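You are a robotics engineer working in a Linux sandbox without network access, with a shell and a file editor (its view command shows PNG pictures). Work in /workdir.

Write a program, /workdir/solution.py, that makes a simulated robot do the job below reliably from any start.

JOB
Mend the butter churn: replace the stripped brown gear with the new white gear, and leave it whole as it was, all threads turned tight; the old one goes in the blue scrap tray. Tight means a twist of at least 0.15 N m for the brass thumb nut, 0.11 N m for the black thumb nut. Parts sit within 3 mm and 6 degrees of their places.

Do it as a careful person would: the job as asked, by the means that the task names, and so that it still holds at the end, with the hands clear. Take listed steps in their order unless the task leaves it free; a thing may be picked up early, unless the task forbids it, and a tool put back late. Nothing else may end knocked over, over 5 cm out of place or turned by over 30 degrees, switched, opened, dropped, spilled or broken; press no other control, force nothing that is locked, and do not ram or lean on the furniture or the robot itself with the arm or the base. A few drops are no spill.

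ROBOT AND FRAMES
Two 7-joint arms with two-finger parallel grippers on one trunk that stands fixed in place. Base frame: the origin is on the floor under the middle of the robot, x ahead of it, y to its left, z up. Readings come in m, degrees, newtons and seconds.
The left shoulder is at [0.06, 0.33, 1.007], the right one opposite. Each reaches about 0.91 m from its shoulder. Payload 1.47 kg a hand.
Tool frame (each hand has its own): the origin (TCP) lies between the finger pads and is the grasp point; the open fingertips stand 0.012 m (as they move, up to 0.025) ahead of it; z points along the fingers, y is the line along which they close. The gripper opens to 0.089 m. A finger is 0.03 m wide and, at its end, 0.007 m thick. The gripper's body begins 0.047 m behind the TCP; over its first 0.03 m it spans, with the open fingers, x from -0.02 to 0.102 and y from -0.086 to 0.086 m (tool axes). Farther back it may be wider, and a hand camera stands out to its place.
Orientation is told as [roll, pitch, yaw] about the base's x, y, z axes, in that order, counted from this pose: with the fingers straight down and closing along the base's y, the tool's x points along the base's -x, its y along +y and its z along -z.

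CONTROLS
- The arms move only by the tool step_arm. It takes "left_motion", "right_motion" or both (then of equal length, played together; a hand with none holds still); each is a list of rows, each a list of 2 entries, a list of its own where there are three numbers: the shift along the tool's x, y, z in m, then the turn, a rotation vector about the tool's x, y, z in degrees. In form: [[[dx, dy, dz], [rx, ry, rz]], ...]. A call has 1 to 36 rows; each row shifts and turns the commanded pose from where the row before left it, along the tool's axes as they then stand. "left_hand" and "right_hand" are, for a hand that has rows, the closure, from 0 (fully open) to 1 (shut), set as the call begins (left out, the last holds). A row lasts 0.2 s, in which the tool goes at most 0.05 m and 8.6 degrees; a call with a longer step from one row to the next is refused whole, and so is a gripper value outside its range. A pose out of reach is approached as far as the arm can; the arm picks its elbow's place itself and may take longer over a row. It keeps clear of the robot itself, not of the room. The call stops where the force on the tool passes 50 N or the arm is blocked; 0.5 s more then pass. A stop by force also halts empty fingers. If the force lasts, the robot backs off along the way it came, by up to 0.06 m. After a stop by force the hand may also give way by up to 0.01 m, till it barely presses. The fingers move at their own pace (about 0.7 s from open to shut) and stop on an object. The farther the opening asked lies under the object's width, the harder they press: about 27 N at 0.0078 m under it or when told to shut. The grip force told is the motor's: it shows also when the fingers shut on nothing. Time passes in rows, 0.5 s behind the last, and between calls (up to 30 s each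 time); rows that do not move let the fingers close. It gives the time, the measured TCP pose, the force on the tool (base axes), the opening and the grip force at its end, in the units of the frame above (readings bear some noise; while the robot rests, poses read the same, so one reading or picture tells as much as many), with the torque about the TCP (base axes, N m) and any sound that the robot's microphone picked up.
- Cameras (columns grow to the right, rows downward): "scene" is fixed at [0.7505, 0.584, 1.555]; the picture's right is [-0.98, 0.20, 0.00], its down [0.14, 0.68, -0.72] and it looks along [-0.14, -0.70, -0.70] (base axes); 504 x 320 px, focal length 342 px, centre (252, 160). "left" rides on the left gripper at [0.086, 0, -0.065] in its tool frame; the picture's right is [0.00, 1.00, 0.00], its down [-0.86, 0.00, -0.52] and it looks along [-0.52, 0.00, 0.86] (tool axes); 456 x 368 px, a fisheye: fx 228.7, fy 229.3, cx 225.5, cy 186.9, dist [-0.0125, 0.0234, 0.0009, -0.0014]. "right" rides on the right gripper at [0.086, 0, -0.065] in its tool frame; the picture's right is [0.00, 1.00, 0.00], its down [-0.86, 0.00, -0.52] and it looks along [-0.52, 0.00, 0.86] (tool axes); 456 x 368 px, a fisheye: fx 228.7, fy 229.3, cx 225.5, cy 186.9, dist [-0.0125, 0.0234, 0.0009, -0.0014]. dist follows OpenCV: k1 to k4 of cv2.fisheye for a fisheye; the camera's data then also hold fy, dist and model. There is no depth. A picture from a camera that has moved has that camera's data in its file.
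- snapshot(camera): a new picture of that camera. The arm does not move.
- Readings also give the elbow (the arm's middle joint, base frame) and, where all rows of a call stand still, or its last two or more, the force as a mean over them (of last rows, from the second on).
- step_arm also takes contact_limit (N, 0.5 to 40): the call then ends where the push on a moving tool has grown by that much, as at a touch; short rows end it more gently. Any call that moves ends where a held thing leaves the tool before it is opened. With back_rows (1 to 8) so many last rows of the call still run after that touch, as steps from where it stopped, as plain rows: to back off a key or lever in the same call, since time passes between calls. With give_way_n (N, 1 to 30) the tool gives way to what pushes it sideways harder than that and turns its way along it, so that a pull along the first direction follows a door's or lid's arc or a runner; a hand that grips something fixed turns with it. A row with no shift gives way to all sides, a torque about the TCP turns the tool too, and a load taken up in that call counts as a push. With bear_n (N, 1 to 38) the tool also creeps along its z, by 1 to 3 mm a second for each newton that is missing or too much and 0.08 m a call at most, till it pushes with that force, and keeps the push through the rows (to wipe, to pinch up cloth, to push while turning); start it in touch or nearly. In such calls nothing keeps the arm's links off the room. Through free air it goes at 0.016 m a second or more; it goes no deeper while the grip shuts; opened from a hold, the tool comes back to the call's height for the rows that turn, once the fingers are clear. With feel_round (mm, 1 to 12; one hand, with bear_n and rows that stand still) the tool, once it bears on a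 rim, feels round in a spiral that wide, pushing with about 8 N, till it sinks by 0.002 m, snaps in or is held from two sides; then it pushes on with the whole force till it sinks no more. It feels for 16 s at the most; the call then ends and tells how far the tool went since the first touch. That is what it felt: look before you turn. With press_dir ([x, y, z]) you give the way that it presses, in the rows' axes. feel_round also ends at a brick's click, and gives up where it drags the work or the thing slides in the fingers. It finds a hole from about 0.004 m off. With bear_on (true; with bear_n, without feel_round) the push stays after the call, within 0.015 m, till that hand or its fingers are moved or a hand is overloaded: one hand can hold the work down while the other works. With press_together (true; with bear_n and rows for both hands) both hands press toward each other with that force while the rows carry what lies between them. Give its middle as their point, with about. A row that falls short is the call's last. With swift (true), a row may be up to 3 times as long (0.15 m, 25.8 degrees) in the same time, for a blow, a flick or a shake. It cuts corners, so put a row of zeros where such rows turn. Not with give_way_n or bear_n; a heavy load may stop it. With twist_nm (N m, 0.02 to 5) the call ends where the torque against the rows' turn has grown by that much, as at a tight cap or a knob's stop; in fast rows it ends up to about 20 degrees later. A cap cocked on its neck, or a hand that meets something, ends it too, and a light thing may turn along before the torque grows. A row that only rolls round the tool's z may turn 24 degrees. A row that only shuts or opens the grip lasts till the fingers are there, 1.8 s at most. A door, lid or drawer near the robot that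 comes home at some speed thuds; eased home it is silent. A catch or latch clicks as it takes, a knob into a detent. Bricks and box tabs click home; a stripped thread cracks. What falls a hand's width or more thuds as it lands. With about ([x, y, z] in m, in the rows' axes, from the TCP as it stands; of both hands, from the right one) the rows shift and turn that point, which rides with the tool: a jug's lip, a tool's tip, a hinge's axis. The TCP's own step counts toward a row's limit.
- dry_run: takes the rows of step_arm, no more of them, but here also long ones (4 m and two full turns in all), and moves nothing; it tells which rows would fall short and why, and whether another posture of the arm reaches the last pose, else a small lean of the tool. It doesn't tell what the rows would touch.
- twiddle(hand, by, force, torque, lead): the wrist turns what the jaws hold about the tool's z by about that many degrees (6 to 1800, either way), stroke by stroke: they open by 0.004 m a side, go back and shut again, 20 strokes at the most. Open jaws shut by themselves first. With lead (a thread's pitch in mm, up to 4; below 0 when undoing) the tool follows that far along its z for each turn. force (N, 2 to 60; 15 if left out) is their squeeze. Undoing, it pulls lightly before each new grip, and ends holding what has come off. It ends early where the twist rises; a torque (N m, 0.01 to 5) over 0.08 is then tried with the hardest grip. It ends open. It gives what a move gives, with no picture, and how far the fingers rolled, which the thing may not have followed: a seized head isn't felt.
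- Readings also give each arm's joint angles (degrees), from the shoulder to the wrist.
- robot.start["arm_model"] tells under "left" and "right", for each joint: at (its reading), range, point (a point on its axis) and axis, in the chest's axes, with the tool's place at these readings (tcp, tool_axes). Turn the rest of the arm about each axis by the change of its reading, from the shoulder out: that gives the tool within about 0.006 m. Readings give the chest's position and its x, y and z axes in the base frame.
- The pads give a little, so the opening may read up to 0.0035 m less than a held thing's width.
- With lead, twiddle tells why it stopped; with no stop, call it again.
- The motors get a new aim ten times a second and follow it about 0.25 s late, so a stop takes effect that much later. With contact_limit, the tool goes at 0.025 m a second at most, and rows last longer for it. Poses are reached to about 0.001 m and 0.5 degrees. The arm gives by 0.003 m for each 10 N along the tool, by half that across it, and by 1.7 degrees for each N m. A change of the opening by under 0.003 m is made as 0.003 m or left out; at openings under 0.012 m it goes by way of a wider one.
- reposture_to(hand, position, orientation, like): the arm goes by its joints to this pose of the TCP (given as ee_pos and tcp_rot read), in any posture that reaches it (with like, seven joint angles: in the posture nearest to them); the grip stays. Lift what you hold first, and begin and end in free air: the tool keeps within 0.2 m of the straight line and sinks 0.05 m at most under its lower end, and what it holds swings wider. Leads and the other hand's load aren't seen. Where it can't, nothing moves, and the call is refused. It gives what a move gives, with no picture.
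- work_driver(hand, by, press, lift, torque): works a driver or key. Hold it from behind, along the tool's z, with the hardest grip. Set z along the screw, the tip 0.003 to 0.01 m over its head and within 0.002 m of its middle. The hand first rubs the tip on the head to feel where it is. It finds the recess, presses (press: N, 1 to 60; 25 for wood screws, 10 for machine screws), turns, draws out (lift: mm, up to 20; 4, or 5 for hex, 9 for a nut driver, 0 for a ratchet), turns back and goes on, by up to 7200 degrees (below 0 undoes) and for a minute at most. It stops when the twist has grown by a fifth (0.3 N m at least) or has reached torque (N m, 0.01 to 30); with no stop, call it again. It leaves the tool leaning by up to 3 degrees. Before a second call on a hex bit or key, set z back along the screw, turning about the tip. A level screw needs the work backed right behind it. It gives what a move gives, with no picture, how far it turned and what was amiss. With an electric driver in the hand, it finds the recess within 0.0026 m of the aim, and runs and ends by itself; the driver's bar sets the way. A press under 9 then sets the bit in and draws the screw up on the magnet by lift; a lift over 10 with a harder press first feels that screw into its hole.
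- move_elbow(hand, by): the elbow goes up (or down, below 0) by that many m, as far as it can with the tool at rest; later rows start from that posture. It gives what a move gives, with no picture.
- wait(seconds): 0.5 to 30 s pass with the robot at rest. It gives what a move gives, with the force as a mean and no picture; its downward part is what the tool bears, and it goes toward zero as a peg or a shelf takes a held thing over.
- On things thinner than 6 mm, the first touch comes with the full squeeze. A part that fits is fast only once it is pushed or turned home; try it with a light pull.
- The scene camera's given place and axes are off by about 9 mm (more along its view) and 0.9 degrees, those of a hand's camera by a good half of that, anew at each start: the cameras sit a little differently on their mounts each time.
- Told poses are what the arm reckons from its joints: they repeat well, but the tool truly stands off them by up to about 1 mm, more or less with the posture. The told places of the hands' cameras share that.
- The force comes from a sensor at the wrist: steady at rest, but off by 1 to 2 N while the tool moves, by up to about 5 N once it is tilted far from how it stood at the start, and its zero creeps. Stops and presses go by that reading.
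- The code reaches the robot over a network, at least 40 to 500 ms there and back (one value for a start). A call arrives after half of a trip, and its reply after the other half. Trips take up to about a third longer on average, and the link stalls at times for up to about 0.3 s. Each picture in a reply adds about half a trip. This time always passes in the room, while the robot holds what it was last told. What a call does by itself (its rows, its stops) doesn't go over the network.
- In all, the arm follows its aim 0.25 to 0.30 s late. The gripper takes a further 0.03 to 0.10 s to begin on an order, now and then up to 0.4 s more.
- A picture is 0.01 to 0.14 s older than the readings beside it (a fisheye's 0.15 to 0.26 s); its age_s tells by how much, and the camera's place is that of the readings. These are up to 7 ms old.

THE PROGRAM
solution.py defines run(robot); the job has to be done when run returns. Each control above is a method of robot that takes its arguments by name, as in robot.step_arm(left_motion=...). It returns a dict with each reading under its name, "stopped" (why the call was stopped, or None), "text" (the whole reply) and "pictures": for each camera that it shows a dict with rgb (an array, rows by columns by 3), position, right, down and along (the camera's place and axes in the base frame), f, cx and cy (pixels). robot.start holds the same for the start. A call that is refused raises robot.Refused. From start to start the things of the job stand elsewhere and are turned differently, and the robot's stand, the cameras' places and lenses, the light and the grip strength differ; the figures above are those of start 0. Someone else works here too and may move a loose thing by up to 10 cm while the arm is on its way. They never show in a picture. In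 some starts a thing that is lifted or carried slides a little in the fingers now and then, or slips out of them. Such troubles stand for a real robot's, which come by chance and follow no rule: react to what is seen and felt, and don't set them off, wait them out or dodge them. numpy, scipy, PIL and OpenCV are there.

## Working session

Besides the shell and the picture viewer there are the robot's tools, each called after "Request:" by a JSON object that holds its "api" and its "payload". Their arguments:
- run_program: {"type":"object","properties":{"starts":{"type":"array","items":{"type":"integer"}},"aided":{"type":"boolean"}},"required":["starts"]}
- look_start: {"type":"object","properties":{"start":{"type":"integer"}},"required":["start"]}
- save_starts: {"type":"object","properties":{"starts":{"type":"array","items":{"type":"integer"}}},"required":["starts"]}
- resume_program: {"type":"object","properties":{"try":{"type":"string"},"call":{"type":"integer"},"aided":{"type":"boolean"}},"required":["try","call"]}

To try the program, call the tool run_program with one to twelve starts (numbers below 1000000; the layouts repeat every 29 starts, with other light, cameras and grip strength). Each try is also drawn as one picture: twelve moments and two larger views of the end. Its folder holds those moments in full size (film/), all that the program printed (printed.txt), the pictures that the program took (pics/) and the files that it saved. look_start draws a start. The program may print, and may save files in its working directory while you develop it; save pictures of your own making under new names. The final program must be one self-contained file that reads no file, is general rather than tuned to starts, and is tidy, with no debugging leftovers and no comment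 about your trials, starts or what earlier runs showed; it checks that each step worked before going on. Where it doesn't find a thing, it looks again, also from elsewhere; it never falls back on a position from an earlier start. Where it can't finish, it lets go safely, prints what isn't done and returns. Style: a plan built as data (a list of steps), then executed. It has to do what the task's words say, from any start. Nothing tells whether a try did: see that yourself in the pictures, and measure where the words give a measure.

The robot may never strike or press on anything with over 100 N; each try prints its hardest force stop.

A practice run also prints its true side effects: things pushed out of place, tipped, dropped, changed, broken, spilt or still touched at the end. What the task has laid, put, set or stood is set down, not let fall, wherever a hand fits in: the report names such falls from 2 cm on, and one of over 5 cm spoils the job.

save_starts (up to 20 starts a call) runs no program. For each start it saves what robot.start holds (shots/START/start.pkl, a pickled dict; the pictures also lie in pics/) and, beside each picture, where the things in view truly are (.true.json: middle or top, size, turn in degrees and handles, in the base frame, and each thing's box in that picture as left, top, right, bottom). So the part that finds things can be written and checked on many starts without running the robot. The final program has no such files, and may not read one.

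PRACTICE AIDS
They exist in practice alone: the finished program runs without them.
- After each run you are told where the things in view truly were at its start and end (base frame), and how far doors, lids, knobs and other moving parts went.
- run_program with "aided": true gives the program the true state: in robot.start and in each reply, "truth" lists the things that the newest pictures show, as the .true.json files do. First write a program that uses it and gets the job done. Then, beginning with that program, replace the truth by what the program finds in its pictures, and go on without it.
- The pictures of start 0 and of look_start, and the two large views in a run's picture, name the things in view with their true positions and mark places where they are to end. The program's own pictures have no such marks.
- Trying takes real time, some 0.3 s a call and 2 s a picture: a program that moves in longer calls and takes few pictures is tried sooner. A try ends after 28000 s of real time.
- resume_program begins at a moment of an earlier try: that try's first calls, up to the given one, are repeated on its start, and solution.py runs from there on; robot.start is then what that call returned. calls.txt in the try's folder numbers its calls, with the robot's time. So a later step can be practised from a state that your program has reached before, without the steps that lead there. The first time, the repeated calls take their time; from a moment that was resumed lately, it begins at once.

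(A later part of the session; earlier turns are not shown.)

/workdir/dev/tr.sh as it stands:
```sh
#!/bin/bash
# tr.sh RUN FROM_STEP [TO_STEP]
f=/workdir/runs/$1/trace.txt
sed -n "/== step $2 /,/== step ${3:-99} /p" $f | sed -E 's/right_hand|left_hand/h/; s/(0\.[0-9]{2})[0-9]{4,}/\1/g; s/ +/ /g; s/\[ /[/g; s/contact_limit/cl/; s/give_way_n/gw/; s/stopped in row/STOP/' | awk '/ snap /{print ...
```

```bash
cd /workdir && cat src/h_run.py src/d_vision.py dev/logtail.py; cat /tmp/res.py; cat dev/resume.py
```

```text
PLAN = [
    ("straighten the arms", Job.get_ready),
    ("survey the table", Job.survey),
    ("measure the churn", Job.take_measure),
    ("take off the black nut", Job.remove, "black nut"),
    ("take off the crank", Job.remove, "crank"),
    ("take off the brass nut", Job.remove, "brass nut"),
    ("take off the cover", Job.remove, "cover"),
    ("put the brown gear in the tray", Job.scrap, "brown gear"),
    ("fit the white gear", Job.install, "white gear"),
    ("stand the churn where it stood", Job.restore_churn),
    ("fit the cover", Job.install, "cover"),
    ("screw on the brass nut", Job.install, "brass nut"),
    ("fit the crank", Job.install, "crank"),
    ("screw on the black nut", Job.install, "black nut"),
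    ("point the crank as it was", Job.point_crank),
    ("take the hands away", Job.clear_hands)]
WIND_UP = [
    ("set down what is held", Job.empty_hands),
    ("let go", Job.let_go),
    ("take the hands away", Job.clear_hands)]
ATTEMPTS = 6


def attempt(job, title, step, *arguments):
    """Tells whether a step went through."""
    try:
        step(job, *arguments)
        return True
    except Exception as trouble:
        print(f"Trouble at '{title}': {trouble}")
        return False


def run(robot):
    job = Job(robot)
    for number, entry in enumerate(PLAN):
        if not any(attempt(job, entry[0], Job.recover) and attempt(job, *entry) for _ in range(ATTEMPTS)):
            for closing in WIND_UP:
                attempt(job, *closing)
            print("Not done:", "; ".join(title for title, *_ in PLAN[number:]))
            return
    print("The churn is mended.")
# ---------------------------------------------------------------- seeing

# Colours are told against the table's wood.  Each has a contrast, for edges, and a share from 0 to 1, for areas.
COLOURS = {
    "red": ((1, -1, 0), lambda r, g, b: ramp(1 - g / r, 0.14, 0.26) * ramp(b / g, 0.6, 0.85)),
    "blue": ((-1, 0, 1), lambda r, g, b: ramp(1 - r / g, 0.13, 0.22) * ramp(1 - r / b, 0.3, 0.4)),
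    "brass": ((0, 1, -1), lambda r, g, b: ramp(1 - b / g, 0.18, 0.32)),
    "amber": ((1, 0, -1), lambda r, g, b: ramp(1 - b / g, 0.04, 0.11)),
    "grey": ((-1, 0, 1), lambda r, g, b: ramp(1 - r / b, 0.05, 0.13) * ramp(r / g, 0.7, 0.85)),
    "black": ((-1, 0, 0), lambda r, g, b: ramp(0.85 - r, 0.0, 0.25) * ramp(1 - r / b, 0.05, 0.13)),
    "wood": ((0, 0, 0), lambda r, g, b: ramp(0.11 - np.hypot(1 - r / g, 1 - b / g), 0.0, 0.06))}
CAMERA_SLANT = 31.2     # between the hand camera's view and the fingers
FREE_VIEW = 40.0        # the fingers hide what lies farther than this from their own direction
MOUNT_SPREAD = [0.005] * 3 + [0.5] * 3 + [0.3]


def wood_colour(rgb):
    """The colour of the largest warm area of a picture."""
    pixels = cv2.blur(rgb, (5, 5))[::4, ::4].reshape(-1, 3)
    pixels = pixels[(pixels[:, 1] > 50) & (pixels[:, 1] > 0.72 * pixels[:, 0]) & (pixels[:, 2] > 0.6 * pixels[:, 1])]
    hues = pixels[:, ::2] / pixels[:, 1:2]
    warmth = hues[:, 0] - hues[:, 1]
    chosen = warmth > np.quantile(warmth, 0.8)
    for _ in range(4):
        chosen = norm(hues - np.median(hues[chosen], 0)) < 0.06
    hue = np.median(hues[chosen], 0)
    return np.median(pixels[chosen, 1]) * np.array([hue[0], 1.0, hue[1]])


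class View:
    """A picture of a hand's camera.

    The mount corrects the camera's told place: a shift, a turn and the pixels by which blur eats into outlines.
    """

    def __init__(self, picture, mount, free=FREE_VIEW):
        self.picture, self.mount, self.free = picture, mount, free
        self.position = np.array(picture["position"])
        self.axes = Rotation.from_matrix(np.array([picture[k] for k in ("right", "down", "along")]).T).as_matrix()
        rgb = picture["rgb"].astype(np.float32)
        self.tint = (rgb / wood_colour(rgb)).astype(np.float32)
        self.hidden = np.zeros(rgb.shape[:2], np.uint8)

    @property
    def eye(self):
        return self.position + self.axes @ self.mount[:3]

    def rays(self, points):
        return (points - self.eye) @ self.axes @ turned(self.mount[3:6])

    def pixels(self, points):
        rays, lens = self.rays(points), self.picture
        angle = np.arctan2(norm(rays[..., :2]), rays[..., 2])
        radius = angle * np.polyval([*lens["dist"][::-1], 1.0], angle ** 2)
        return unit(rays[..., :2]) * radius[..., None] * [lens["f"], lens["fy"]] + [lens["cx"], lens["cy"]]

    def shows(self, points):
        rays = self.rays(points)
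        inside = norm(rays[..., :2]) < 1.6 * rays[..., 2]
        inside &= CAMERA_SLANT + np.degrees(np.arctan2(rays[..., 1], rays[..., 2])) < self.free
        return inside & (read(1.0 - self.hidden, self.pixels(points)) > 0.99)

    def hide(self, things):
        """Marks what these things cover, so that it isn't taken for something else."""
        self.hidden[:] = 0
        for thing in things:
            for solid in thing.solids:
                corners = placed(solid.shell(0.005), thing.place)
                if np.all(self.rays(corners)[:, 2] > 0):
                    cv2.fillConvexPoly(self.hidden, cv2.convexHull(self.pixels(corners).astype(np.int32)), 1)
        self.hidden = cv2.dilate(self.hidden, np.ones((5, 5), np.uint8))

    def contrast(self, colour):
        return self.tint @ np.array(COLOURS[colour][0], np.float32)

    def share(self, colour):
        return COLOURS[colour][1](*cv2.split(cv2.GaussianBlur(self.tint, (0, 0), 0.8) + 0.03))

    def plan(self, colour, cells):
        """The share of a colour at each of these points, and 0 where they can't be seen."""
        return read(self.share(colour), self.pixels(cells)) * self.shows(cells)


def read(image, pixels):
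    """The image's values between its pixels, and 0 outside it."""
    return ndimage.map_coordinates(image, [pixels[..., 1], pixels[..., 0]], order=1, output=np.float32)


def search(views, marks, cells, yaws, allowed=True):
    """The score and the place, among level cells and yaws, at which the marks stand out best."""
    marks = [mark for mark in marks if mark.weight]
    cell = cells[1, 0, 0] - cells[0, 0, 0]
    half = np.ceil((max(abs(mark.solid.x) + mark.solid.length / 2 for mark in marks) + 0.015) / cell) * cell
    window = grid([-half] * 2, [half + cell / 2] * 2, cell)
    plans = [[view.plan(mark.colour, cells + mark.solid.top * UP) for mark in marks] for view in views]
    best = (-np.inf, None)
    for yaw in yaws:
        scores = np.zeros((len(views),) + cells.shape[:2])
        for k, mark in enumerate(marks):
            distance = mark.solid.distance(window @ yawed(yaw) + mark.solid.top * UP)
            inside, ring = distance <= 1e-9, (distance > 0.003) & (distance < 0.014)
            kernel = mark.weight * (inside / inside.sum() - (mark.weight > 0) * ring / ring.sum())
            scores += [cv2.filter2D(plan[k], -1, kernel, borderType=cv2.BORDER_CONSTANT) for plan in plans]
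        score = (0.7 * scores.max(0) + 0.3 * scores.mean(0)) * allowed
        at = np.unravel_index(np.argmax(score), score.shape)
        best = max(best, (score[at], np.r_[cells[at], yaw]), key=lambda pair: pair[0])
    return best


def edges(view, marks, place, span):
    """Rows of: outline point in the thing's frame, the edge found near it, the edge's normal and its weight."""
    turn, found = yawed(place[3]), []
    steps = np.arange(-span - 1.0, span + 1.01, 0.25)
    for mark in (mark for mark in marks if mark.edge):
        points, normals = mark.solid.outline(min(0.002, mark.solid.length / 8))
        facing = np.sum(normals * ((view.eye - place[:3]) @ turn - points), 1) > 0
        points[:, 2] = np.where(facing & (mark.edge == "solid"), mark.solid.bottom, mark.solid.top)
        world = placed(points, place)
        pixels = view.pixels(world)
        along = unit(view.pixels(world + 1e-4 * np.cross(UP, normals) @ turn.T) - pixels)
        across = np.stack([-along[:, 1], along[:, 0]], 1)
        profile = read(view.contrast(mark.colour), pixels[:, None] + steps[:, None] * across[:, None])
        fall = ndimage.gaussian_filter1d(profile, 3.0, axis=1, order=1, mode="nearest") * (4 if mark.weight < 0 else -4)
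        peak = 1 + np.argmax(fall[:, 1:-1] * (1 - 0.4 * (steps[1:-1] / steps[-1]) ** 2), 1)
        before, top, after = (fall[np.arange(len(peak)), peak + k] for k in (-1, 0, 1))
        bend = np.minimum(before + after - 2 * top, -1e-9)
        offset = steps[peak] + 0.25 * np.clip((before - after) / (2 * bend), -1, 1)
        weight = ramp(top, 0.01, 0.05) * (np.abs(offset) <= span)
        seen = view.shows(world) & ~(facing & (mark.edge == "far"))
        found.append(np.c_[points, pixels + offset[:, None] * across, across, weight][seen])
    return np.vstack(found)


def fit(views, marks, place, free=(0, 1, 3), spans=(5, 3, 1.5), calibrate=False):
    """Moves a place, and if asked the views' common mount, till the marks' outlines lie on edges.

    Gives the place and the share of the outlines that does so.
    """
    free, start, place, mount = list(free), place, place.copy(), views[0].mount
    scale = np.r_[np.array([0.01, 0.01, 0.01, 10.0])[free], MOUNT_SPREAD if calibrate else []]

    def misses(x):
        place[free] = start[free] + (x * scale)[:len(free)]
        if calibrate:
            mount[:] = (x * scale)[len(free):]
        return np.concatenate([np.sum((view.pixels(placed(e[:, :3], place)) - e[:, 3:5]) * e[:, 5:7], 1)
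                               for view, e in zip(views, found)]) - mount[6]

    x = np.r_[np.zeros(len(free)), mount if calibrate else []] / scale
    for span in spans:
        found = [edges(view, marks, place, span) for view in views]
        weights = np.concatenate([e[:, 7] for e in found])
        if weights.sum() < 6:
            return start, 0.0
        x = least_squares(lambda x: np.r_[misses(x) * weights, 0.5 * x], x, loss="soft_l1", f_scale=0.15 * span).x
        off = misses(x)
    return place, float(np.mean((np.abs(off) < 1.2) * weights))
# ---- development only: logging
import pickle, sys, time, traceback, builtins, copy
_LOG, _TXT = [], open("trace.txt", "w")
_say = builtins.print
def print(*a):
    _TXT.write(" ".join(map(str, a)) + "\n"); _TXT.flush()
    if str(a[0]).startswith(("Trouble", "Not done", "The churn", "!")): _say(*a)
np.set_printoptions(precision=4, suppress=True, linewidth=220)
_NAMES = {"white gear": "new white gear", "brown gear": "stripped brown gear", "cover": "gear cover", "crank": "churn crank", "brass nut": "brass thumb nut", "black nut": "black thumb nut", "tray": "blue scrap tray", "churn": "butter churn"}
_JOB = []
class _Spy:
    def __init__(self, robot): self._r, self.start, self.Refused, self.n, self.t = robot, robot.start, robot.Refused, _N0, 0
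    def __getattr__(self, name):
        def call(**k):
            r = getattr(self._r, name)(**k); self.n += 1
            side = k.get("hand") or ("left" if "left_motion" in k else "right")
            who = [f.name for f in traceback.extract_stack()[:-1] if f.filename.endswith("solution.py") and not f.name.startswith(("_", "<", "run", "play"))]
            if "time" in r:
                self.t = r["time"]; g = lambda n: np.array(r.get(f"{side}_{n}", []))
                opts = {a: b for a, b in k.items() if "motion" not in a and a not in ("like", "position", "orientation")}
                rows = len(k.get(side + "_motion", []))
                extra = [l for l in r["text"].split("\n") if "sound" in l or "heard" in l]
                print(f"#{self.n} t{self.t:.0f} {side[0]} {'>'.join(who[-3:])} {rows}r {opts} p{g('ee_pos')} r{g('tcp_rot')} F{g('force')} T{g('ft_torque')} w{g('gripper_width')} j3 {g('joint angles')[2]}", (r["stopped"] or "")[:70], *extra)
            else:
                job = _JOB[0]; hand = getattr(job, k["camera"])
                _LOG.append(dict(n=self.n, who=who, side=hand.side, pic=r["pictures"][hand.side], truth=r.get("truth") or [], pose=hand.pose, opening=hand.opening, mount=hand.mount.copy(), held=hand.held and hand.held.name, hold=copy.copy(hand.hold), free=free_view(hand), table_z=job.room.table_z,
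                                 things={n: (t.where, copy.copy(t.place)) for n, t in job.things.items()}))
                print(f"#{self.n} snap {len(_LOG) - 1} {'>'.join(who[-4:])}", *[f"[{t['name'].split()[-2][:5]}{t['name'].split()[-1][:1]} {t['centre']} {t.get('yaw', 0):.0f} {t.get('tilt')}]".replace(", ", " ") for t in _LOG[-1]["truth"] if "centre" in t and t['name'] in _NAMES.values()])
            return r
        return call
_note = Scout.note
def _noting(self, thing, place):
    if place is not thing.place: print("   note", thing.name, place)
    return _note(self, thing, place)
Scout.note = _noting
_search, _fit = search, fit
def search(*a, **k):
    r = _search(*a, **k); print("   search", round(float(r[0]), 2), r[1]); return r
def fit(*a, **k):
    r = _fit(*a, **k); print("   fit", round(r[1], 2), r[0], a[0][0].mount if k.get("calibrate") else ""); return r
_init = Scout.__init__
def _initing(self, robot): _JOB.append(self); _init(self, robot)
Scout.__init__ = _initing
_run = run
def run(robot):
    spy = _Spy(robot)
    try:
        _run(spy)
    finally:
        job = _JOB[0]
        pickle.dump(dict(log=_LOG, start={k: v for k, v in robot.start.items() if k != "pictures"}), open("log.pkl", "wb"))
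# checkpoints at the start of each step
_CKPT = {}
def _state(job):
    def hand(h): return {k: (v.name if isinstance(v, Thing) else None if isinstance(v, Grip) else copy.deepcopy(v)) for k, v in vars(h).items() if k not in ("robot", "reply")} | {"reply": {k: v for k, v in h.reply.items() if k not in ("pictures", "truth", "arm_model")}}
    simple = lambda o: {k: copy.deepcopy(v) for k, v in vars(o).items() if isinstance(v, (int, float, bool, np.ndarray, np.floating, type(None)))}
    return dict(job=simple(job), room=simple(job.room), things={n: {"where": t.where, **simple(t)} for n, t in job.things.items()}, left=hand(job.left), right=hand(job.right))
def _wrapped(i, step):
    def _f(job, *a):
        _CKPT.setdefault(i, (job.robot.n, _state(job))); pickle.dump(_CKPT, open("ckpt.pkl", "wb"))
        print(f"== step {i} {step.__name__} {a}")
        return getattr(Job, step.__name__)(job, *a)
    return _f
PLAN = [(t, _wrapped(i, s), *a) for i, (t, s, *a) in enumerate(PLAN)]
_N0 = 0
def attempt(job, title, step, *arguments):
    try:
        step(job, *arguments)
        return True
    except Exception as trouble:
        print(f"Trouble at '{title}': {trouble}")
        if not isinstance(trouble, Trouble): print("! " + traceback.format_exc()[-700:])
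        return False

import base64, zlib
_S, _START = pickle.loads(zlib.decompress(base64.b64decode("eJzsnQmcjmX79+1baNFGFJItW0VRrt8dJfuatSzZNVlDthbGvstaoiQt9pRshZAsJWNL2bJUiBQxeMTz3t/zfud95z//YQb3PTM4fp/P+XQ/41rO8ziP6/xd57FdvVON85Inc3htbP5hKcM6NBvLjwzNX27a/qUmXbq+3H7ssDvbd23XsUeRJs07vNyySLuubbu82PTll5v2GDssTefmTds2fXnsmLHDUrtj/P9t0aVHx5b8JUWrkmMHDxo4ttbY/JVTDkteemy1atUq/dcP9z+Vk3UZ2+ypdMl6N2k5MOf< truncated 84121 characters >U1GYoK3yINOs168tiZAJJyOkc2Iz2XdNc/noq+by893NpeDjjaXk5+EyvmJt2TC4uo6Z7S11vRwaXl5r+hPam7WEnnyQwTsO6HpkYnTUBywZL8747m/pHDo0LPX8botD8CWJR6JpkRfBvQTjLHPlFTv9TzKb+QJOu/ZW9KQ7WDUbvuJVcAe9Uqh3J07m2htnvkvPrvlufVbcucSTT+IpvpWT/BGyvGncv5D92y40lu4en+J35MoZ7At2gWFgGZhmhzvASLASzAQ7wVCwFEwFW8FYsBbMBXvBYLCYuBDxIeJErrEr4kjEk4gruXNCZlyw/P0Wos5Xnh/p0NY32TTr9ci1Dtl2hSFN5xgypmakVPshUha3aSmRs5pqjsKvmTe5pow6UFWK3hqmNfzy9T37IPQzUZyrY3L3Tv/aueyqPTr3I2LNe7rW7JJab6p78ootDgG/iEeiaZEXQW4d6w++WWbxip3+J+59B9zniLj2VvSmO7haZvEqizusXpzuvXG2e+nb5d6zy5NP4i2+lRP8EbK8a9zDkHm37MbS3eNT/IbcOQPsAsPAMjCN35Yd7gArwUywEwwFS8FUsBWMBWvBXLAXDAaLNSYrbCZORLyIuBHxI+JIxJOIK8ETrpyQGRcc+7iVdNzZWvrNb6NtyVLTrNedP2sjvWu1ldnL2srKlu1kQ3obebudIeMeayZDjzeS4reH65jZvFrV5c1lnn2Qne2KSvqeS3QuVvm2J3QPPXpZtLtpn9Z5yrf5SOdhkztgh0PwJYlHommRF0FuHfeSGh+wDbN4JbP+J776nrnOEbE4xJvu4F634Ste5d7H2bU3TgkvfbtcucSbT5JZfCuQ/BGyvG3cx5DZs6zE0j3Fp9w5g2OAYWAZmAa2gXF2uAPMBDvBULAUTAVbwViwFswFe8FgsBhMBpvBaLCauBHxI+JIxJOIKxFfgh8sTvDGBXF/tJOYPe2lxu5b5KpXo7QdFNOs161/i5Jr298qxtu3yrhuHWRk8fYycFAr7beoa5caTzXQ+oonHyR8TRlp3MbMxaLPylXNCkrymT+djVf9pnOS6ceauuYLZ+J1u9S92GaLQ/AliUeiaZEXQW4d+dnU+FAnCq5h3Atv/U9KZHGOiCuHeNMd3Os27MSr3Ps4u/Y6mO+hb5crl3jySezEtwLBHyHL+8a9DFnWzE4s3VN8iudcV84Au8AwsEzXBipsA+PAOjvcAXaCoWApmAq2grFgLZgL9oLBYDGYDDaD0WA1mA1265ypPQ10XIn4UoWCrSX+vfbn8YI7FzxQtKOc2N9R7vtvJ1F4oK3u16ZZrzuXuk0uv+c2Udist+seEaW5CD9m4HTPPsiVVa/X9YrE2H48Ulr3VXmqZzFZV8WsSe9z8JTztp9/cdaocVTnCNBbzw6HkHNAPBJNS+dFJI3V+dlwNetOrwHr3rrnbF/IHBGLQzLDZfe6DTvxKlfu8NTrwL1vl8Ul3nwSO/Etf/NHyPKHWc9dIcueeYule4tPuXMGGAaWgWlgGxgH1oF5drgDDAVLwVSwFYwFa8FcsBcMBovBZLAZjAarwWywGwwHy4krEV8izgRvDIn3zAU7BnWRPuW6ysPfdxV1LTLtWHdtD502zXp97809JHxiD/l7RQ+5r2wXGZPcQfstnnyQPqk1dW0JMbWULhXl9j/KicIx3XuLnGP0G4WfEnHX37qHN715FT7b4hByDdD5yHkmL4LcOvxuanyoE6XXAP6e9TzlzzkicIgdXHY3O/EqL32cPfbtss7Nm09iJ75lzdD0B3+ELP+YFfcNWfbN8itcY+nuvoYVn3LnDDAMLAPTwDYwDqwD88A+O9wBloKpYCsYC9aCuWAvGAwWg8lgMxgNVoPZYDcYDpaD6WA7cSZ1vpon3LlgxQ895OXxt8v31XtKlZM95dSBXlLkWG9xlLhD9pY3zXr9zK13yIOL7tDbTY3v5tEHIZeLvC9ia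NSenL7rRl3r3npbBZ1jnJxQRrb1LaX7PVK/Qi7AJzPO6JpIOxxCjgF5auQ6Uy9Dbh352dT4wNH0GqBfDZzN+vtzjojFIZnhsnvNhmV24lWe58d47ttlcYknn8RufMvKEfY1Q9MXf4Qsf5lr3knIsmd2fQ3iUzzvunIGGAaWgWlgGxgH1oF5YB8YaIc7wFSwFYwFa8FcsBcMBovBZLAZjAarwWywGwwHy8F0sB2MB+ufmtBNYqr2Oo8LehfqI+nz+kjVZn1lccE75cyRO+XUsbskvUY/aRhhmvX6f7H9ZM1Xd+l93X2Q3UmtxDjdQsfMxoc11LUlScNryY6qZk06fVTovVVh1tWyYtaVujfv/neL637z9/eyxyHkFpCfRo4zdTLUWlKvT40Pfh29BlhvYoT0zfT3HBH3eJEnXHav2XA1O/Eq9z7OJbz37fLqk9iNb1k5wnZmaHrjj5DlP3PNew9Z9sxXLi7PtK7xKXfOAMvANLANjAPrwDywDwwEC+1wB9gKxoK1YC7YCwaDxWAy2AxGg9VgNtgNhoPlYDrYDsaD9WA+2A8/wAXpq/tJx4rRsub5aDnT8W45WKq/XP1rfzF+vkdejYqRhb1Ns143nxIjr1e6W3pM73vWB/nxcCfZFR+lY2Tkch2q0VzXkjyYXF/nEFPrji5DPxXn+oq6nyOaf5l/Sssux+VSeaE9DiGngLw0cpupj6HGklpZer3QLwxupl8NPc/om+nvOSLu8SJvuOxes+FqWYhXndfrwL1vlxuXZDu+5ZojnJUZmhZ/hCx/mmvdbciyZ5nVAuKHeOp96MoZYBmYBrbpflYK68A8sA8MBAvBRDvcAcaCtWAu2AsGg8VgMtgMRoPVYDbYDYaD5WA62A7Gg/VgPtgPB8AFC7fHyEONB8gXbw+Q+OiBcqLiIFE4K1t+i5XBgwdLeqJp1ms++2zIPdoHadTnDlF4rGNi36Z3kEkL2ovCZtl4sKXOGaYuUXGu/Fmstuw4Xl333FJrKNeWqqhrHekjT595OxxCLgH5aOQ0UxdDbSX1+bpf1p43dK9J+tXQ84zYoLcevhfS+8w9XuQNl32ZnXiVex9n1xpWVy7x5pPYjW+5z0OzO0Mz2L/NkAXW3Pv+hCzr5q0XiZ3e63AGWAamgW1gHFgH5oF9YCBYCCaCjXa4A6wFc8FeMBgsBpPBZjAarAazwW4wHCwH08F2MB6sB/PBfjgALuj5/WA52WWI9N85RGJGxsmmm4dKRKF4mZgeL5Wn3St3LzTNes22L24doH2V2N19pdvAXhJxupssfaKzzuVq/kdbWflmpFSZ1ELu7tFU17pPr1JPOl1v5mMlRN2oe/6SLza4lD0OIYeAPDRymamHoaaSunx6u9AfjBggnEyve9aZ3ssBmiPiE5c91Wy4m514lXsfZ/e+XWC5D5/EVnzL0zw0XzM0g/27DFngrYRb39GQZd089ULM6uwnMA1sA+PAOjAP7AMDwUIwEWwEI+1wB5gL9oLBYDGYDDaD0WA1mA12g+FgOZgOtoPxYD2YD/bDAXDBnC/vlefjhkmro8PkiynDpXmLEXJDqQTp8FeC7H1upHy42jRe89nEDUMlro3yTXbco+NfaCctl98ulfp0lbmlO+naEV1zON7QdSfx3ZvIie4NdK+tqg/V0v0cq5+8QYp3tsch5A6Qf0YOM3Uw1FJSj09PF/qC0VuS/sT0uGdOCjHBQMwR8RQv8hYrmu9Ws+FuduJV7n1yXGtYLS7x5pNkJb6VyTw0j7NsPPU0Dln+s/lucw9ClnVz/w3bnT1L/J0YCs/BzCIB28A4sA7MA/vAQLAQTAQbwUiw0g53gL1gMFgMJoPNYDRYDWaD3WA4WA6mg+1gPFgP5oP9cABcACfMTh4lif+Mkm2LR8sdncbIgfKJUrlQkqg1kCY7TGtQO0nzSEljmPZVag8bqLWSv9bfKaeH99a5XIeO3yaF3u8g45e1lzNzWusadzR8ahjpwfXDT3V0Xfwrs+xxCDkD5J2Ru0z9CzWU1OHTy4V+YPSU1LNQFRczH4UZW4GYI5JJvMhjrKiEW82GJ/MVr3J/drFqWK1+CK48wu89u/Etb/PQPHGHt5kqIct/Zj2HhCz75u6387vld4ymTl4W2EMuFjER8q/IGSXvB+2WZ19mIDILEY28067tGuvAPLAPDAQLwUSwEYwEK8FMO9wBBoPFYDLYDEaD1WA22A2Gg+VgOtgOxoP1YD7YDwfABXAC3PDnNWOlzqqxUqrfOFHXIj+VmCC3fjtBXvrZND5LcYwR9fwuO5PiZXalwVo7Uc/ysujWvrLsql5S81g3XVtCPWLEmnYyZUMr3TeFHluX1GosixLqi8JqWxxCrgD5ZjpnuUABXadO/T09XOgDRi9JYn70tGcuCrO1A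jFHxBU37eCyFzz2Zl7jVZbP4Ro7xax+CO59dS4kvuX2nlfuyGymY8jym3md+xwym+ZJN+QZkN8xMSxqQeiRQZ0zmMTzLTmjzFxn9jo5usSumMnObHarBzvYBwaChWAi2AhGgpVgJthphzvAYjAZbAajwWowG+wGw8FyMB1sB+PBejAf7IcD4AI4AW4YX+V++b9N90vP4Q/IsoaT5IWyDyrcnizzikyWHismyaOtJshXXydpX6VIveGy+VCchD9raunk9e4v00dG/XG7rj9Eq6e2vU/xdlI8vJU0G9xS9q2K0DnFdjiEHAHyzMhVpt6Fmknq7undQv8vekjSh5he9nAwM7WYy+jvOSLu/TNt4vK/8NjX98tTvMryOdz75OD7uvfV8cYlduNb3uahucasPNTGhCx/W4uQXbBt4Pdk+nMXPvfZUWKv2vZbZ+VpxzQGgoVgItioe3korAQzwU4w1A53gMlgMxgNVoPZYDcYDpaD6WA7GA/Wg/lgPxwAF8AJcAMccc2xybIg8iH5cOlD8mSpZPllZrJsfTRZEp6brLD7fin7yDgp3zZRayNXy71ycuYQnbP1d4v+0u6mu3RNSf8Kt8uc6l2lfBszp5feWlaPXjscQm4A+WXkKFPnQq0k9fb0bKHvF70j6T9MD3vmoDBLi3mM/p4j4t4/0w4uu84Ys/OMl1m8yvI5XHPHXXtAuvbV8cQlduNbrudhxS7cuazE3n/3BwtZfjffMdiQZWaB5Q91HO1zgIlgIxgJVoKZYCcYCpba4Q6wGYwGq8FssBsMB8vBdLAdjAfrwXywHw6AC+AEuAGOSN+TLOs/nCJX1pgqnyycKp9eNk2/bn36Ian3/IMyu+9EHef6/qvRsn3lCKkyNV7n9da83czHmtTlTul5d29d0779hS66l9a46lHSfLI9DiEngLwycpOpb6FGkjp7erXQ74uekfQdJsbH/BO4lzmM/p4j4ql/pi9c9jRjzFeM2ZNG7mnumFW7avWAdO+r44lL7MS33M+jRIZ26spl3vkj2L/PkAXS5vvIAQmZd8tJ/rBmQIGRYCWYCXaCoWApmGqHO8BosBrMBrvBcLAcTAfbwXiwHswH++EAuABOgBvgCLiiYo/psvy16RJTfoZUnz9Dcds06d1vilzV7CEd10o+M17r6Y1XjZI/FwyXYslD5cf7Y3UtycOPRovCYd3/JPE6sy5EYbItDiEXgHwycpKpa6E2kvp6erTQ54tekfQbpme9jmmpdWP+or/niHjqn+mJRzKLFbnjsTfzpJF7qjWy+uSQ6+feo94Tl9iNb3njC9e89cz4I9i/05AFEgOfC1k2LBj8McpRQtQxNVaCmWAnGAqWgqlgqx3uAKvBbLAbDAfLwXSwHYwH68F8sB8OgAvgBLgBjoArrnp1hsxuOku6PzNL1pecJSuPTJcBH0yVy5cny9fzJ8sV6ffLzD3j5ElJ1Nr7gteGyZR1cdJw+yBds04te9E+faXOsl66x5YdDiEHgDwycpGpZ6Emkrp6erPQ34sekfQZplc9806YmWX5I/6cI+JtFpUvXHbHZHc89mae6ou89Tqw+uS496j3xCV24luus+Fdz8O1btaqI8uMP4L9ew1ZYGy7jTrYkJ1vweYP9A6rJwkYCpaCqWArGGuHO8BssBsMB8vBdLAdjAfrwXywHw6AC+AEuAGOgCvgjLsbz5HHbkqRQomz5ameM6Vys+myrspUrYmgqUf8OFH6HBwrXx8cI7f9nCCNLx0mNWrEybt3DJKVqffIvG/66V5adjgE7Z/8MXKQqWOhFpJ6enqy0NeL3pD0F6ZHPTE9ZmUxb9Hfc0S8zaLyxCO+YkXueOzNvPU38DZ3zFOPencusRvfcp0N73oeVt8eq4eFHf4I9u82ZP63+Zn04AnZvy038UePddeLOr7GUjAVbAVjwVo73AF2g+FgOZgOtoPxYD2YD/bDAXABnAA3wBFwBZxRdXGKdCg4T1YfmiMnt86StmtmyMfLpsk7j06RfnMf0rlZ71wzUeZWNXN6Ow1I0LXp5ATT/2TLffY4BM2fvDFyj6lfoQaSOnp6sdDPi56Q9BWmNz06EDOymLPo7zkimc2i8sQjmcWKPOGxN/PWX83b3DH3HvWeuMROfMt9NrzreZRw6Z+XFf4I9u83ZP61mpn0AA3Z+ZZb+ePdkzV0L3awFYwFa8FcO9wBhoPlYDrYDsaD9WA+2A8HwAVwAtwAR8AVcAbcMX/MfHnorrkyMmqOjmcVqD1DLr1pmiiMlcdvekgi7pok9e+bIArbpNyno3XNevSd94p6VrbFIWj95IuRc0zdCrWP1M/Tg4U+XvSCpJ8wPemZa8JsLOYrMqPXn3NEMptF5YlHfMWKvOGxJ8ts1rG3uWOuPerducRufMt9Nrz7e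WSXP4L9Ow6Z/6yElxkEITvf8gJ/gKvqb2msBXPBXjvcAZaD6WA7GA/Wg/lgPxwAF8AJcAMcAVfAGXDHWz89LI32zZPtH6fI6+/MliucM6XSxuly5aapcuPWZJm/d7LU2vuArjM83vE+Xbte6vgIWxyCxk+eGLnG1KtQ80jdPL1X6N9FD0jdR7hibT3PhBgeMS1m8/pzjoivWVSeeMRXrMgTHnubseBtlozlc3iaO+bao96dS+zEtzzNhnc9D2v2Q3b5I9i/55D5x370MP8sZOdbXuOP50c69OxysBcMtsMdYDrYDsaD9WA+2A8HwAVwAtwAR8AVcAbckZzwiMwa8LDC53kyuleKwujZ8t6dMxVOT5fqiVN1bQg5v5/MeECa7xkvq+vZ4xC0ffLDyDGmToVaR+rl6blC3y56P9I/mB70zDHh+vUs3Mk1/TpHxNcsKk884itW5G3GmLcZb9SeZjbr2NPcMatHvfu8E08zGDPjEtfZ8NZ5WHPnLpQ/gv27DtmF23YP85dDds7yMn8wh5bacuYI2uEOsB2MB+vBfLAfDoAL4AS4AY6AK+AMuGPtHwul/W8LpMbP82X+L3PllZNz5M0Cs+Xr0jMlutp0GdN6qtw1IFl6z5qsa9btcAiaPnlh5BZTn0KNI3Xy9FqhXxc9H+kbTO955peQK8AcRWbx+nOOiJ1ZVJ54xFesyMJkd17wNmOavgW+Zh27zx2zetS7zjtxPd/M4lveZsNbr/3JH8H+fYfswkx9H0LmxfITfzBXltmAvrgDjAfrwXywHw6AC+AEuAGOgCvgDLijwqxHpdaMher5foFsfXi+esafK6++Mkc958+S5G9mKJyerutF7u9lj0PQ8skHI6eYuhRqG6mP5zro00WvR/oF03OeuSXMvkIXYQavP+eI2JlF5YlH7MSKLBx254X5GTPY3Y0YlfvcSk8+h+vcMatHveu8E28zGL1xiftseCwQ/BHs33nIsm/q3obMg+VX/lDnoOsDM+MOsB7MB/vhALgAToAb4Ai4As6AO8aELZa/b3xUytZeKAcjFsiSjvNlZMxceeKBObo2ZPsHM6TLiWm2OAQNnzwwcompR6Gmkbp4eqvQn4sej/QJptc880qYecXcRGbv+nOOiN1ZVJ54xFesyBWTPfGCJ8PPoOemr1nH7nPH3OedeJrBmBmXuM6GxwLJH8H+vYcse6a+FyFzs4uBP5jzxKwOdT4euQPMB/vhALgAToAb4Ai4As6AO2bJYzJryyK5eU+qPH3kESnzz8PivG6+wue5Mjt2jsJoexyCdk/+FznE1KFQy0g9PD1V6MtFb0f6A9NjnjklzLpC32Hmrj/niNidReWJR+zEilwx2RMv8L1wN3ptklNlZ9ax69wx13kn3mYwZsYl1mx4ziEn+CPYv/uQZd0eff2mAvqf1MTUASmFx8YMG5YaVySuZNtiRRW8OEocSkudntojNSmlSGLc0BFDxqQ+kFoj5dKBcUmjR5gvx8bFjo5NTbk0MWbAMP47OiFpxKDUWeqDoYMS41KjIl95o06p3oXLpxQZMnroyP4T1Dtb5nb9psWgO1MuHTMsZuC96o2ZCxM3xk/6v5TCw4YOTkyNKpDxT8qlI4cmDoxzfSNx6JC487dQh4hNjascV6VTgWmpcTfOUCdbo1PBToXV/xRPuWRwROqsmeZ7heIu79KlS8d/1D/6X50KqCue1Tbs7mVbvilW6EjkM1vbvXb14U/TXhq94eCe149E7ujac9GmZxNasTBJKYUTR8eM54rjWsY54oxZcZFnTyKu1bmXrc9eTFybc++2Pfey3bmX7T2fdWd1Tk9sWdzsjWqHI6cVvWT4t29+HGmd093/zC9+ovCdGedUYmzc0MTYsCGxMaMzzqx5nDFTnVlk6pnf32r/7EfqzCJfMhebM3vs7JlFrj427fp13X/M+pmlnNxVfvfaw5Hb7jvWcsOBnWkfnHqx0bxPf3RbrRIDRieMHeF6Zt0Cfmbbfu47f93NhyMf++TVCkmbPo483Stm0pKdRyJPfD9+46QKHTLO7NKBCffFuiwXN9L6inJSj5UecNuu31ZwUskjFnOGnJS1QZZPqtTVC76Z8vvhyPEv3F/zhz470t559rGiX9X/yW25Lh04OmbEvW4n9fS67iwFJ/XkqmL1q30//vxv19l3L/gertt2YtHT1X+O3HS61UtVn7dOqviA0TFjxoSNSEp0+3JZN8vriVkL1zYqsmOTg8cqtq2jTizy3Yb6n8xOLLzrxheMLkcil7/wxv/WlPg47ao716ZsmeK+WsUHABsuJ+bIOLHH9T9LbJ1YN27z8r84sY01Tr4zv1/NzE5sXtfoIcdPfxfZ6a7XR82cve8sRnw+d+E3VSfGmCemQGJY7GB9UimFxwwdpGBpJ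i+GjFAQ96sFWMMTBsUO09tcEpOYGp1aI6pV+1+f21vCMSpqU5Utr1414dtbozaVVf8/8rm9Ua16//Bt1KtXTYxKO6q/DD2iWvW5bSRbR22KeV6fd6yC3JgRQ2I5FEfbFHtA/6WoVhkvYvW70QUy3o2e7PKu522LWdsOXupz2zs2Wdu2ymxbdZYjE4aOSLTOMvJV89sdFbnnel5VPvvFjbXz8ZOl5JvnIw9HRe6tUmds/fnvR0XumnHzJSU7vG1+vPquO4yVTSaovS+7ovqGej9GRe6+7MD+XTM/MT/+bPed02Ys3B8VmdbrCUfRDztFRX75JhuG2/r48ydeOHT7qU+jIv9TeXbxS/YXVDs8+NEjzWtuURdZOGbc0DHWNVqnfO5F2q+uF3G47ur3GmzrExV55Io/R0e1b+Z2jRsn1ah62bhCUWkb4o/sGfxpm6i0X57SMGR+/L8qi3o4WzaJijzKhY1sEZU2h5ON/lh/nHb0za8+iLyqTFTkoZ8/On31m4lRaZsK3fJV9MCZGXuX2+x84cqn1N4cu/XxqLSGy2uF92oQY37cyvx1nDtz6/urrrHImGHqu62vcpb5T2xKocSBI1PN1VlySdJNt1zmsjrvqyOdPjI8NqV4YkLCsP4x42LPrpC1HlGRzU2cOPuXzdM4+6613XkrlPavszy7vrFgalzsmEQPTwaFzN/0tXXaVjx2sEmFyIydJ39frX6xVRV/jdQPQsXGxCUkDRukmML7Ab5c9X/9hr//aqRy87qvu35P5HkHuDRp5Ej21o9S3U7ftmrx5bsj9aNUSuHBCeqJyfwk5e8Pu24d99+MT4oMix0xRD80fbqo9pn5JcelFEkYPHhMbGLG1ktfKXdoyuj/WMcZ7fkCi5jnF/72l7PPxJ76PFK5ptdPO7Yz8rNxnOFx84InZ/xez/0zWZ93oZihwzM55s1Hn1j6TvrnkTc+8/PDf6ljbt+087MzRY9HFutwf8N16piNjxYb98yRFyONWu+Ht5nbKs1ci+HqmdDTmRY1jxrx37Snpu5O75027Ytfy18b2TOy27dLkkufjItcV/WWuZ+M/zZt9I23P9im2HNpZWac3nJNzyORxydNqtmz9Ofm0UsMjBk2VHFVYuygVIW3cbHDBqV2Uf9NUP/1juh/Pdl3//XTmqadvfw1b98dvveltLXrrpq6cOOATeZijFXPfOpYwxJiPB2rQKfC0/XRzIfnS0fHjhymnxFTio5JTFD3X59IYuy4xNQ+/3dJgQKJQ4fHNg9r1LRB3QYlYIr+sbH9RyaMaR52V3jdhhERTWuHhddtEBHeuHZY/br1GzRpGG1upX5b/UcnJKrN6oTXrc9G6l916jdtVjciYwv1hRoYqw/TmI/D9YGsz9QBEkaPSjI/D2+gN2imDsD/ZGzDk7n6tvbXj+zN2aBRk4hzH1nHV3/YfDMeKA9TrDMslrOvH1E3Qh2wQVN9Yk3rqr9Rv34T/lOnYd1GtcOahddtot5qULdxxt+LHTYgYax5PeEN6utLatikUX2uu0GzBvWjS4zmMf/85WnWRJ9zg4j6Tcz1adzU2i7TBTI3sVaojl4i9e9G+t9Nzn5+/iqZ24RH6MWytvG8Suc+O7dM4Rnvuq1T07oNWaYmdfVxm5qr1IjX5iKpT5vWPXtV5y1S4/r6jBo2OrdGrGSY/gtjwpTXljA2LCYsUbllYTEDEpISwxLjYsMA3OpjwiaEJQxWB2rQRH816jRopC9K42OYWuChiUMTRpjXHR5u/p1w/kx4eFNrK0BbbXFXffO7ZW7HUWqb56f/3/qQNzO+hOZxoqMVWPHlT41q9cAU/RSYcpnLDyCDOQ4kpZ+p8k9U5E48hG2boyKPX3p7tXKbJTalpOvvQG+dtt581ouKtF5sGjxev4hNcflNmEc+4M7DkVsfz9i21Pm/EXP71AnmQ1fkWv0UViIqLeOd2JQy//69KLR+Kf1mxdFDUq5w+8mknj29lCv/9cMxn/0afMw/26M2tSifcR0VM95pFV0y46PLzCdn9TT44mD+iWpVM4PnUlx+T+a6PKofWe5WT0a3xV9zfdf7oiJPrBpV8o1Hf1Cr6PqryljzXxr999mY76LSdl26seBzI+qpNb9kf4Gda8vFplx+3m/L56Jf5vI7Mze2Vj3ti4yN0w6Z1xGbcoXbj848meXWdmsy1v8s26eU9fALdFn30u4/QpcIQZl//xTNla+UsaqbmmcseOThwRnLG51xLyKtU2/Ve2HGLbje3PjsBbss/eP/2XH/1De/jkrbox7La5x812Xp62btx2qe4EiToaM2jbCWodT5v1lz2SpkPCRNPvesVlF7P+rbce7Xe/bB++wjl7Xf+c9UFTJ95Dr7Czr3Uzr3yKWeufSaaK9sdnxYQeWFzjn7T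BaXwtvz9JV1m5Kx9O32m0/3m5qav7CoVnc9fRWvojaFdzR/e63uKoQz9LxyeGpG4R7Fxj2cu12duMfdnZy0zJ0czx+nLTSfyNUvqe3f/Rbs7BIVyZP8mB/+Y+499/CSz2q3fCYqbf+f+27Y8d09UZE7lLugnvHNj3eU0T9p9dPe8+mK7U9PjYrcF1O2VZfnl9v6eDc+zidfRKV9evnU2wo2X6hcKe1oXaoub5lX/ybS1b9J+wkf7IoF6ld0+siwOW0XuV3ezs6P9S+SnqpgQZ/1IOUHaR9tpPnx4R/TlBunvPr/PQcNvKN4wXTmMpynLs+/vLnnNvXxqi+OGm3uUqd8MLnV2smNzL2/26S/yOqY4z478/tbt7j5N7f8WmTuure3REXWyvi6n/Mc4la6ODZxr5ir8dL0d6pNfsplNbbUvfXoS5WOxMa95u7KpPXPcEnTMv6IeULWu+d+fxl/2ucJJcWtyZ4TE7fBtu+Sdt5+75jext45Z35MtbyWuA/MN0fM+uWK1ZbDEqfW/9NHH6h1W/jsuI/Mzzv8cH+1e8ZluChxn9r2TtLseCdx//V+vF8+7Zc4Z+3hyAGVf3j/xQM70z6Z2rnggt9+ifxpbqEp3Z5LaHV38qMVf5/9cOS7E7565HCD2dp3iPvau0+y9lRkQvtCLdLK/LP0+KFnYtPGFzywdtC1MZFHY9a9eGzqjrSETtHVN/7zfdqClz68p1npU5FVTv9fXJ+Ob5sr+L+Zcd91iTvs3f3YuMe55fmeVc+6H/1Pz9381sYn0wpMPtTu9hILzKP81CXuZ+9eR9zvbHPSs7tx/Ky70VS5G+Ee3I1mGd5Ggwxvo1H2vI06+rFV/cuzu9HkgtyNBt7cjSamuxGu3Y365oN0fe1uNNRP0k21u9HIk7vh5mx48DWahjczvYMGTZvpa2vWLKLhv30N82E6Y3nCm9Rt5sHXiLAWKBNfw/xb9ev78DXqN/DoatT37GqolVBX2kh7FvUbcQaNG+vzaMa/Ixpr/6dJIzyy870NvhPm7WrYoFmE/m40s1ySrHkbjc0Fqt/ggr2N870KW27GzDD9s/LkZnx3T+tZTTsrOskIjCk3Qz/7+s3NSNud8WQZudt64PXoZpyNcfrBzdjqy82wTr9Fxkluqnj2YbeI+WJTCeud3qsyPJAa1sPuv9yMsy6Si5uhI+4e3YzD/xmy9M/iwxTnH7j8ulFJ86IifzleZu+Ya//y6GacfZw4u/qb7lzv1c343vIarFX35WY8n3HqaRlxf99uhiVPenAzzvp33tyMTcUtF6Kd5cXVtt7plOHObbrBeqdX34wL7haWcUr/cjMid03Sz3vqqZGlrLIoKvL3at+rp5wTsSn1svgzNb8bCa0yvhJ3W+vgTz/jX0+J5zsS2fEzkuC84jGjh/c/J6ack15CskpIVgnJKubhAyCrnHXx459TDr4f3Pn4F8zj5OJfWfyr504xfzr18WvPXeG/f2D5wa+P32ReofXjin8n4+ubiXcf/965VQmgg5+UVcJNmp5a9/8BzK18eQ==")))
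_N0 = 330
PLAN = PLAN[13:99]
_init2 = Scout.__init__
def _resuming(self, robot):
    robot.start = {**_S["left"]["reply"], **_S["right"]["reply"], **robot.start, **_START}
    _init2(self, robot)
    vars(self).update(_S["job"]); vars(self.room).update(_S["room"])
    for n, s in _S["things"].items():
        for k in ("where", "place"): setattr(self.things[n], k, s[k])
    for side in ("left", "right"):
        h = getattr(self, side); vars(h).update(_S[side]); h.held = h.held and self.things[h.held]
Scout.__init__ = _resuming
"""usage: resume.py RUNDIR STEP [LAST] -> writes /tmp/res.py (tail), prints the call to resume at"""
import sys, pickle, base64, zlib, numpy as np
run, step = sys.argv[1], int(sys.argv[2]); last = int(sys.argv[3]) + 1 if len(sys.argv) > 3 else 99
n, state = pickle.load(open(f"/workdir/runs/{run}/ckpt.pkl", "rb"))[step]
start = pickle.load(open(f"/workdir/runs/{run}/log.pkl", "rb"))["start"]
for k in ("inland", "open"):
    if state["room"].get(k) is not None: state["room"][k] = state["room"][k].astype(np.float32)
blob = base64.b64encode(zlib.compress(pickle.dumps((state, {k: start[k] for k in ("arm_model", "chest position")})))).decode()
open("/tmp/res.py", "w").write(f'''
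import base64, zlib
_S, _START = pickle.loads(zlib.decompress(base64.b64decode("{blob}")))
_N0 = {n}
PLAN = PLAN[{step}:{last}]
_init2 = Scout.__init__
def _resuming(self, robot):
    robot.start = {{**_S["left"]["reply"], **_S["right"]["reply"], **robot.start, **_START}}
    _init2(self, robot)
    vars(self).update(_S["job"]); vars(self.room).update(_S["room"])
    for n, s in _S["things"].items():
        for k in ("where", "place"): setattr(self.things[n], k, s[k])
    for side in ("left", "right"):
        h = getattr(self, side); vars(h).update(_S[side]); h.held = h.held and self.things[h.held]
Scout.__init__ = _resuming
''')
print("resume at call", n)
```

```bash
cd /workdir && W=220 bash dev/tr.sh 034_start84 0 | head -150
```

```text
(no output)
```

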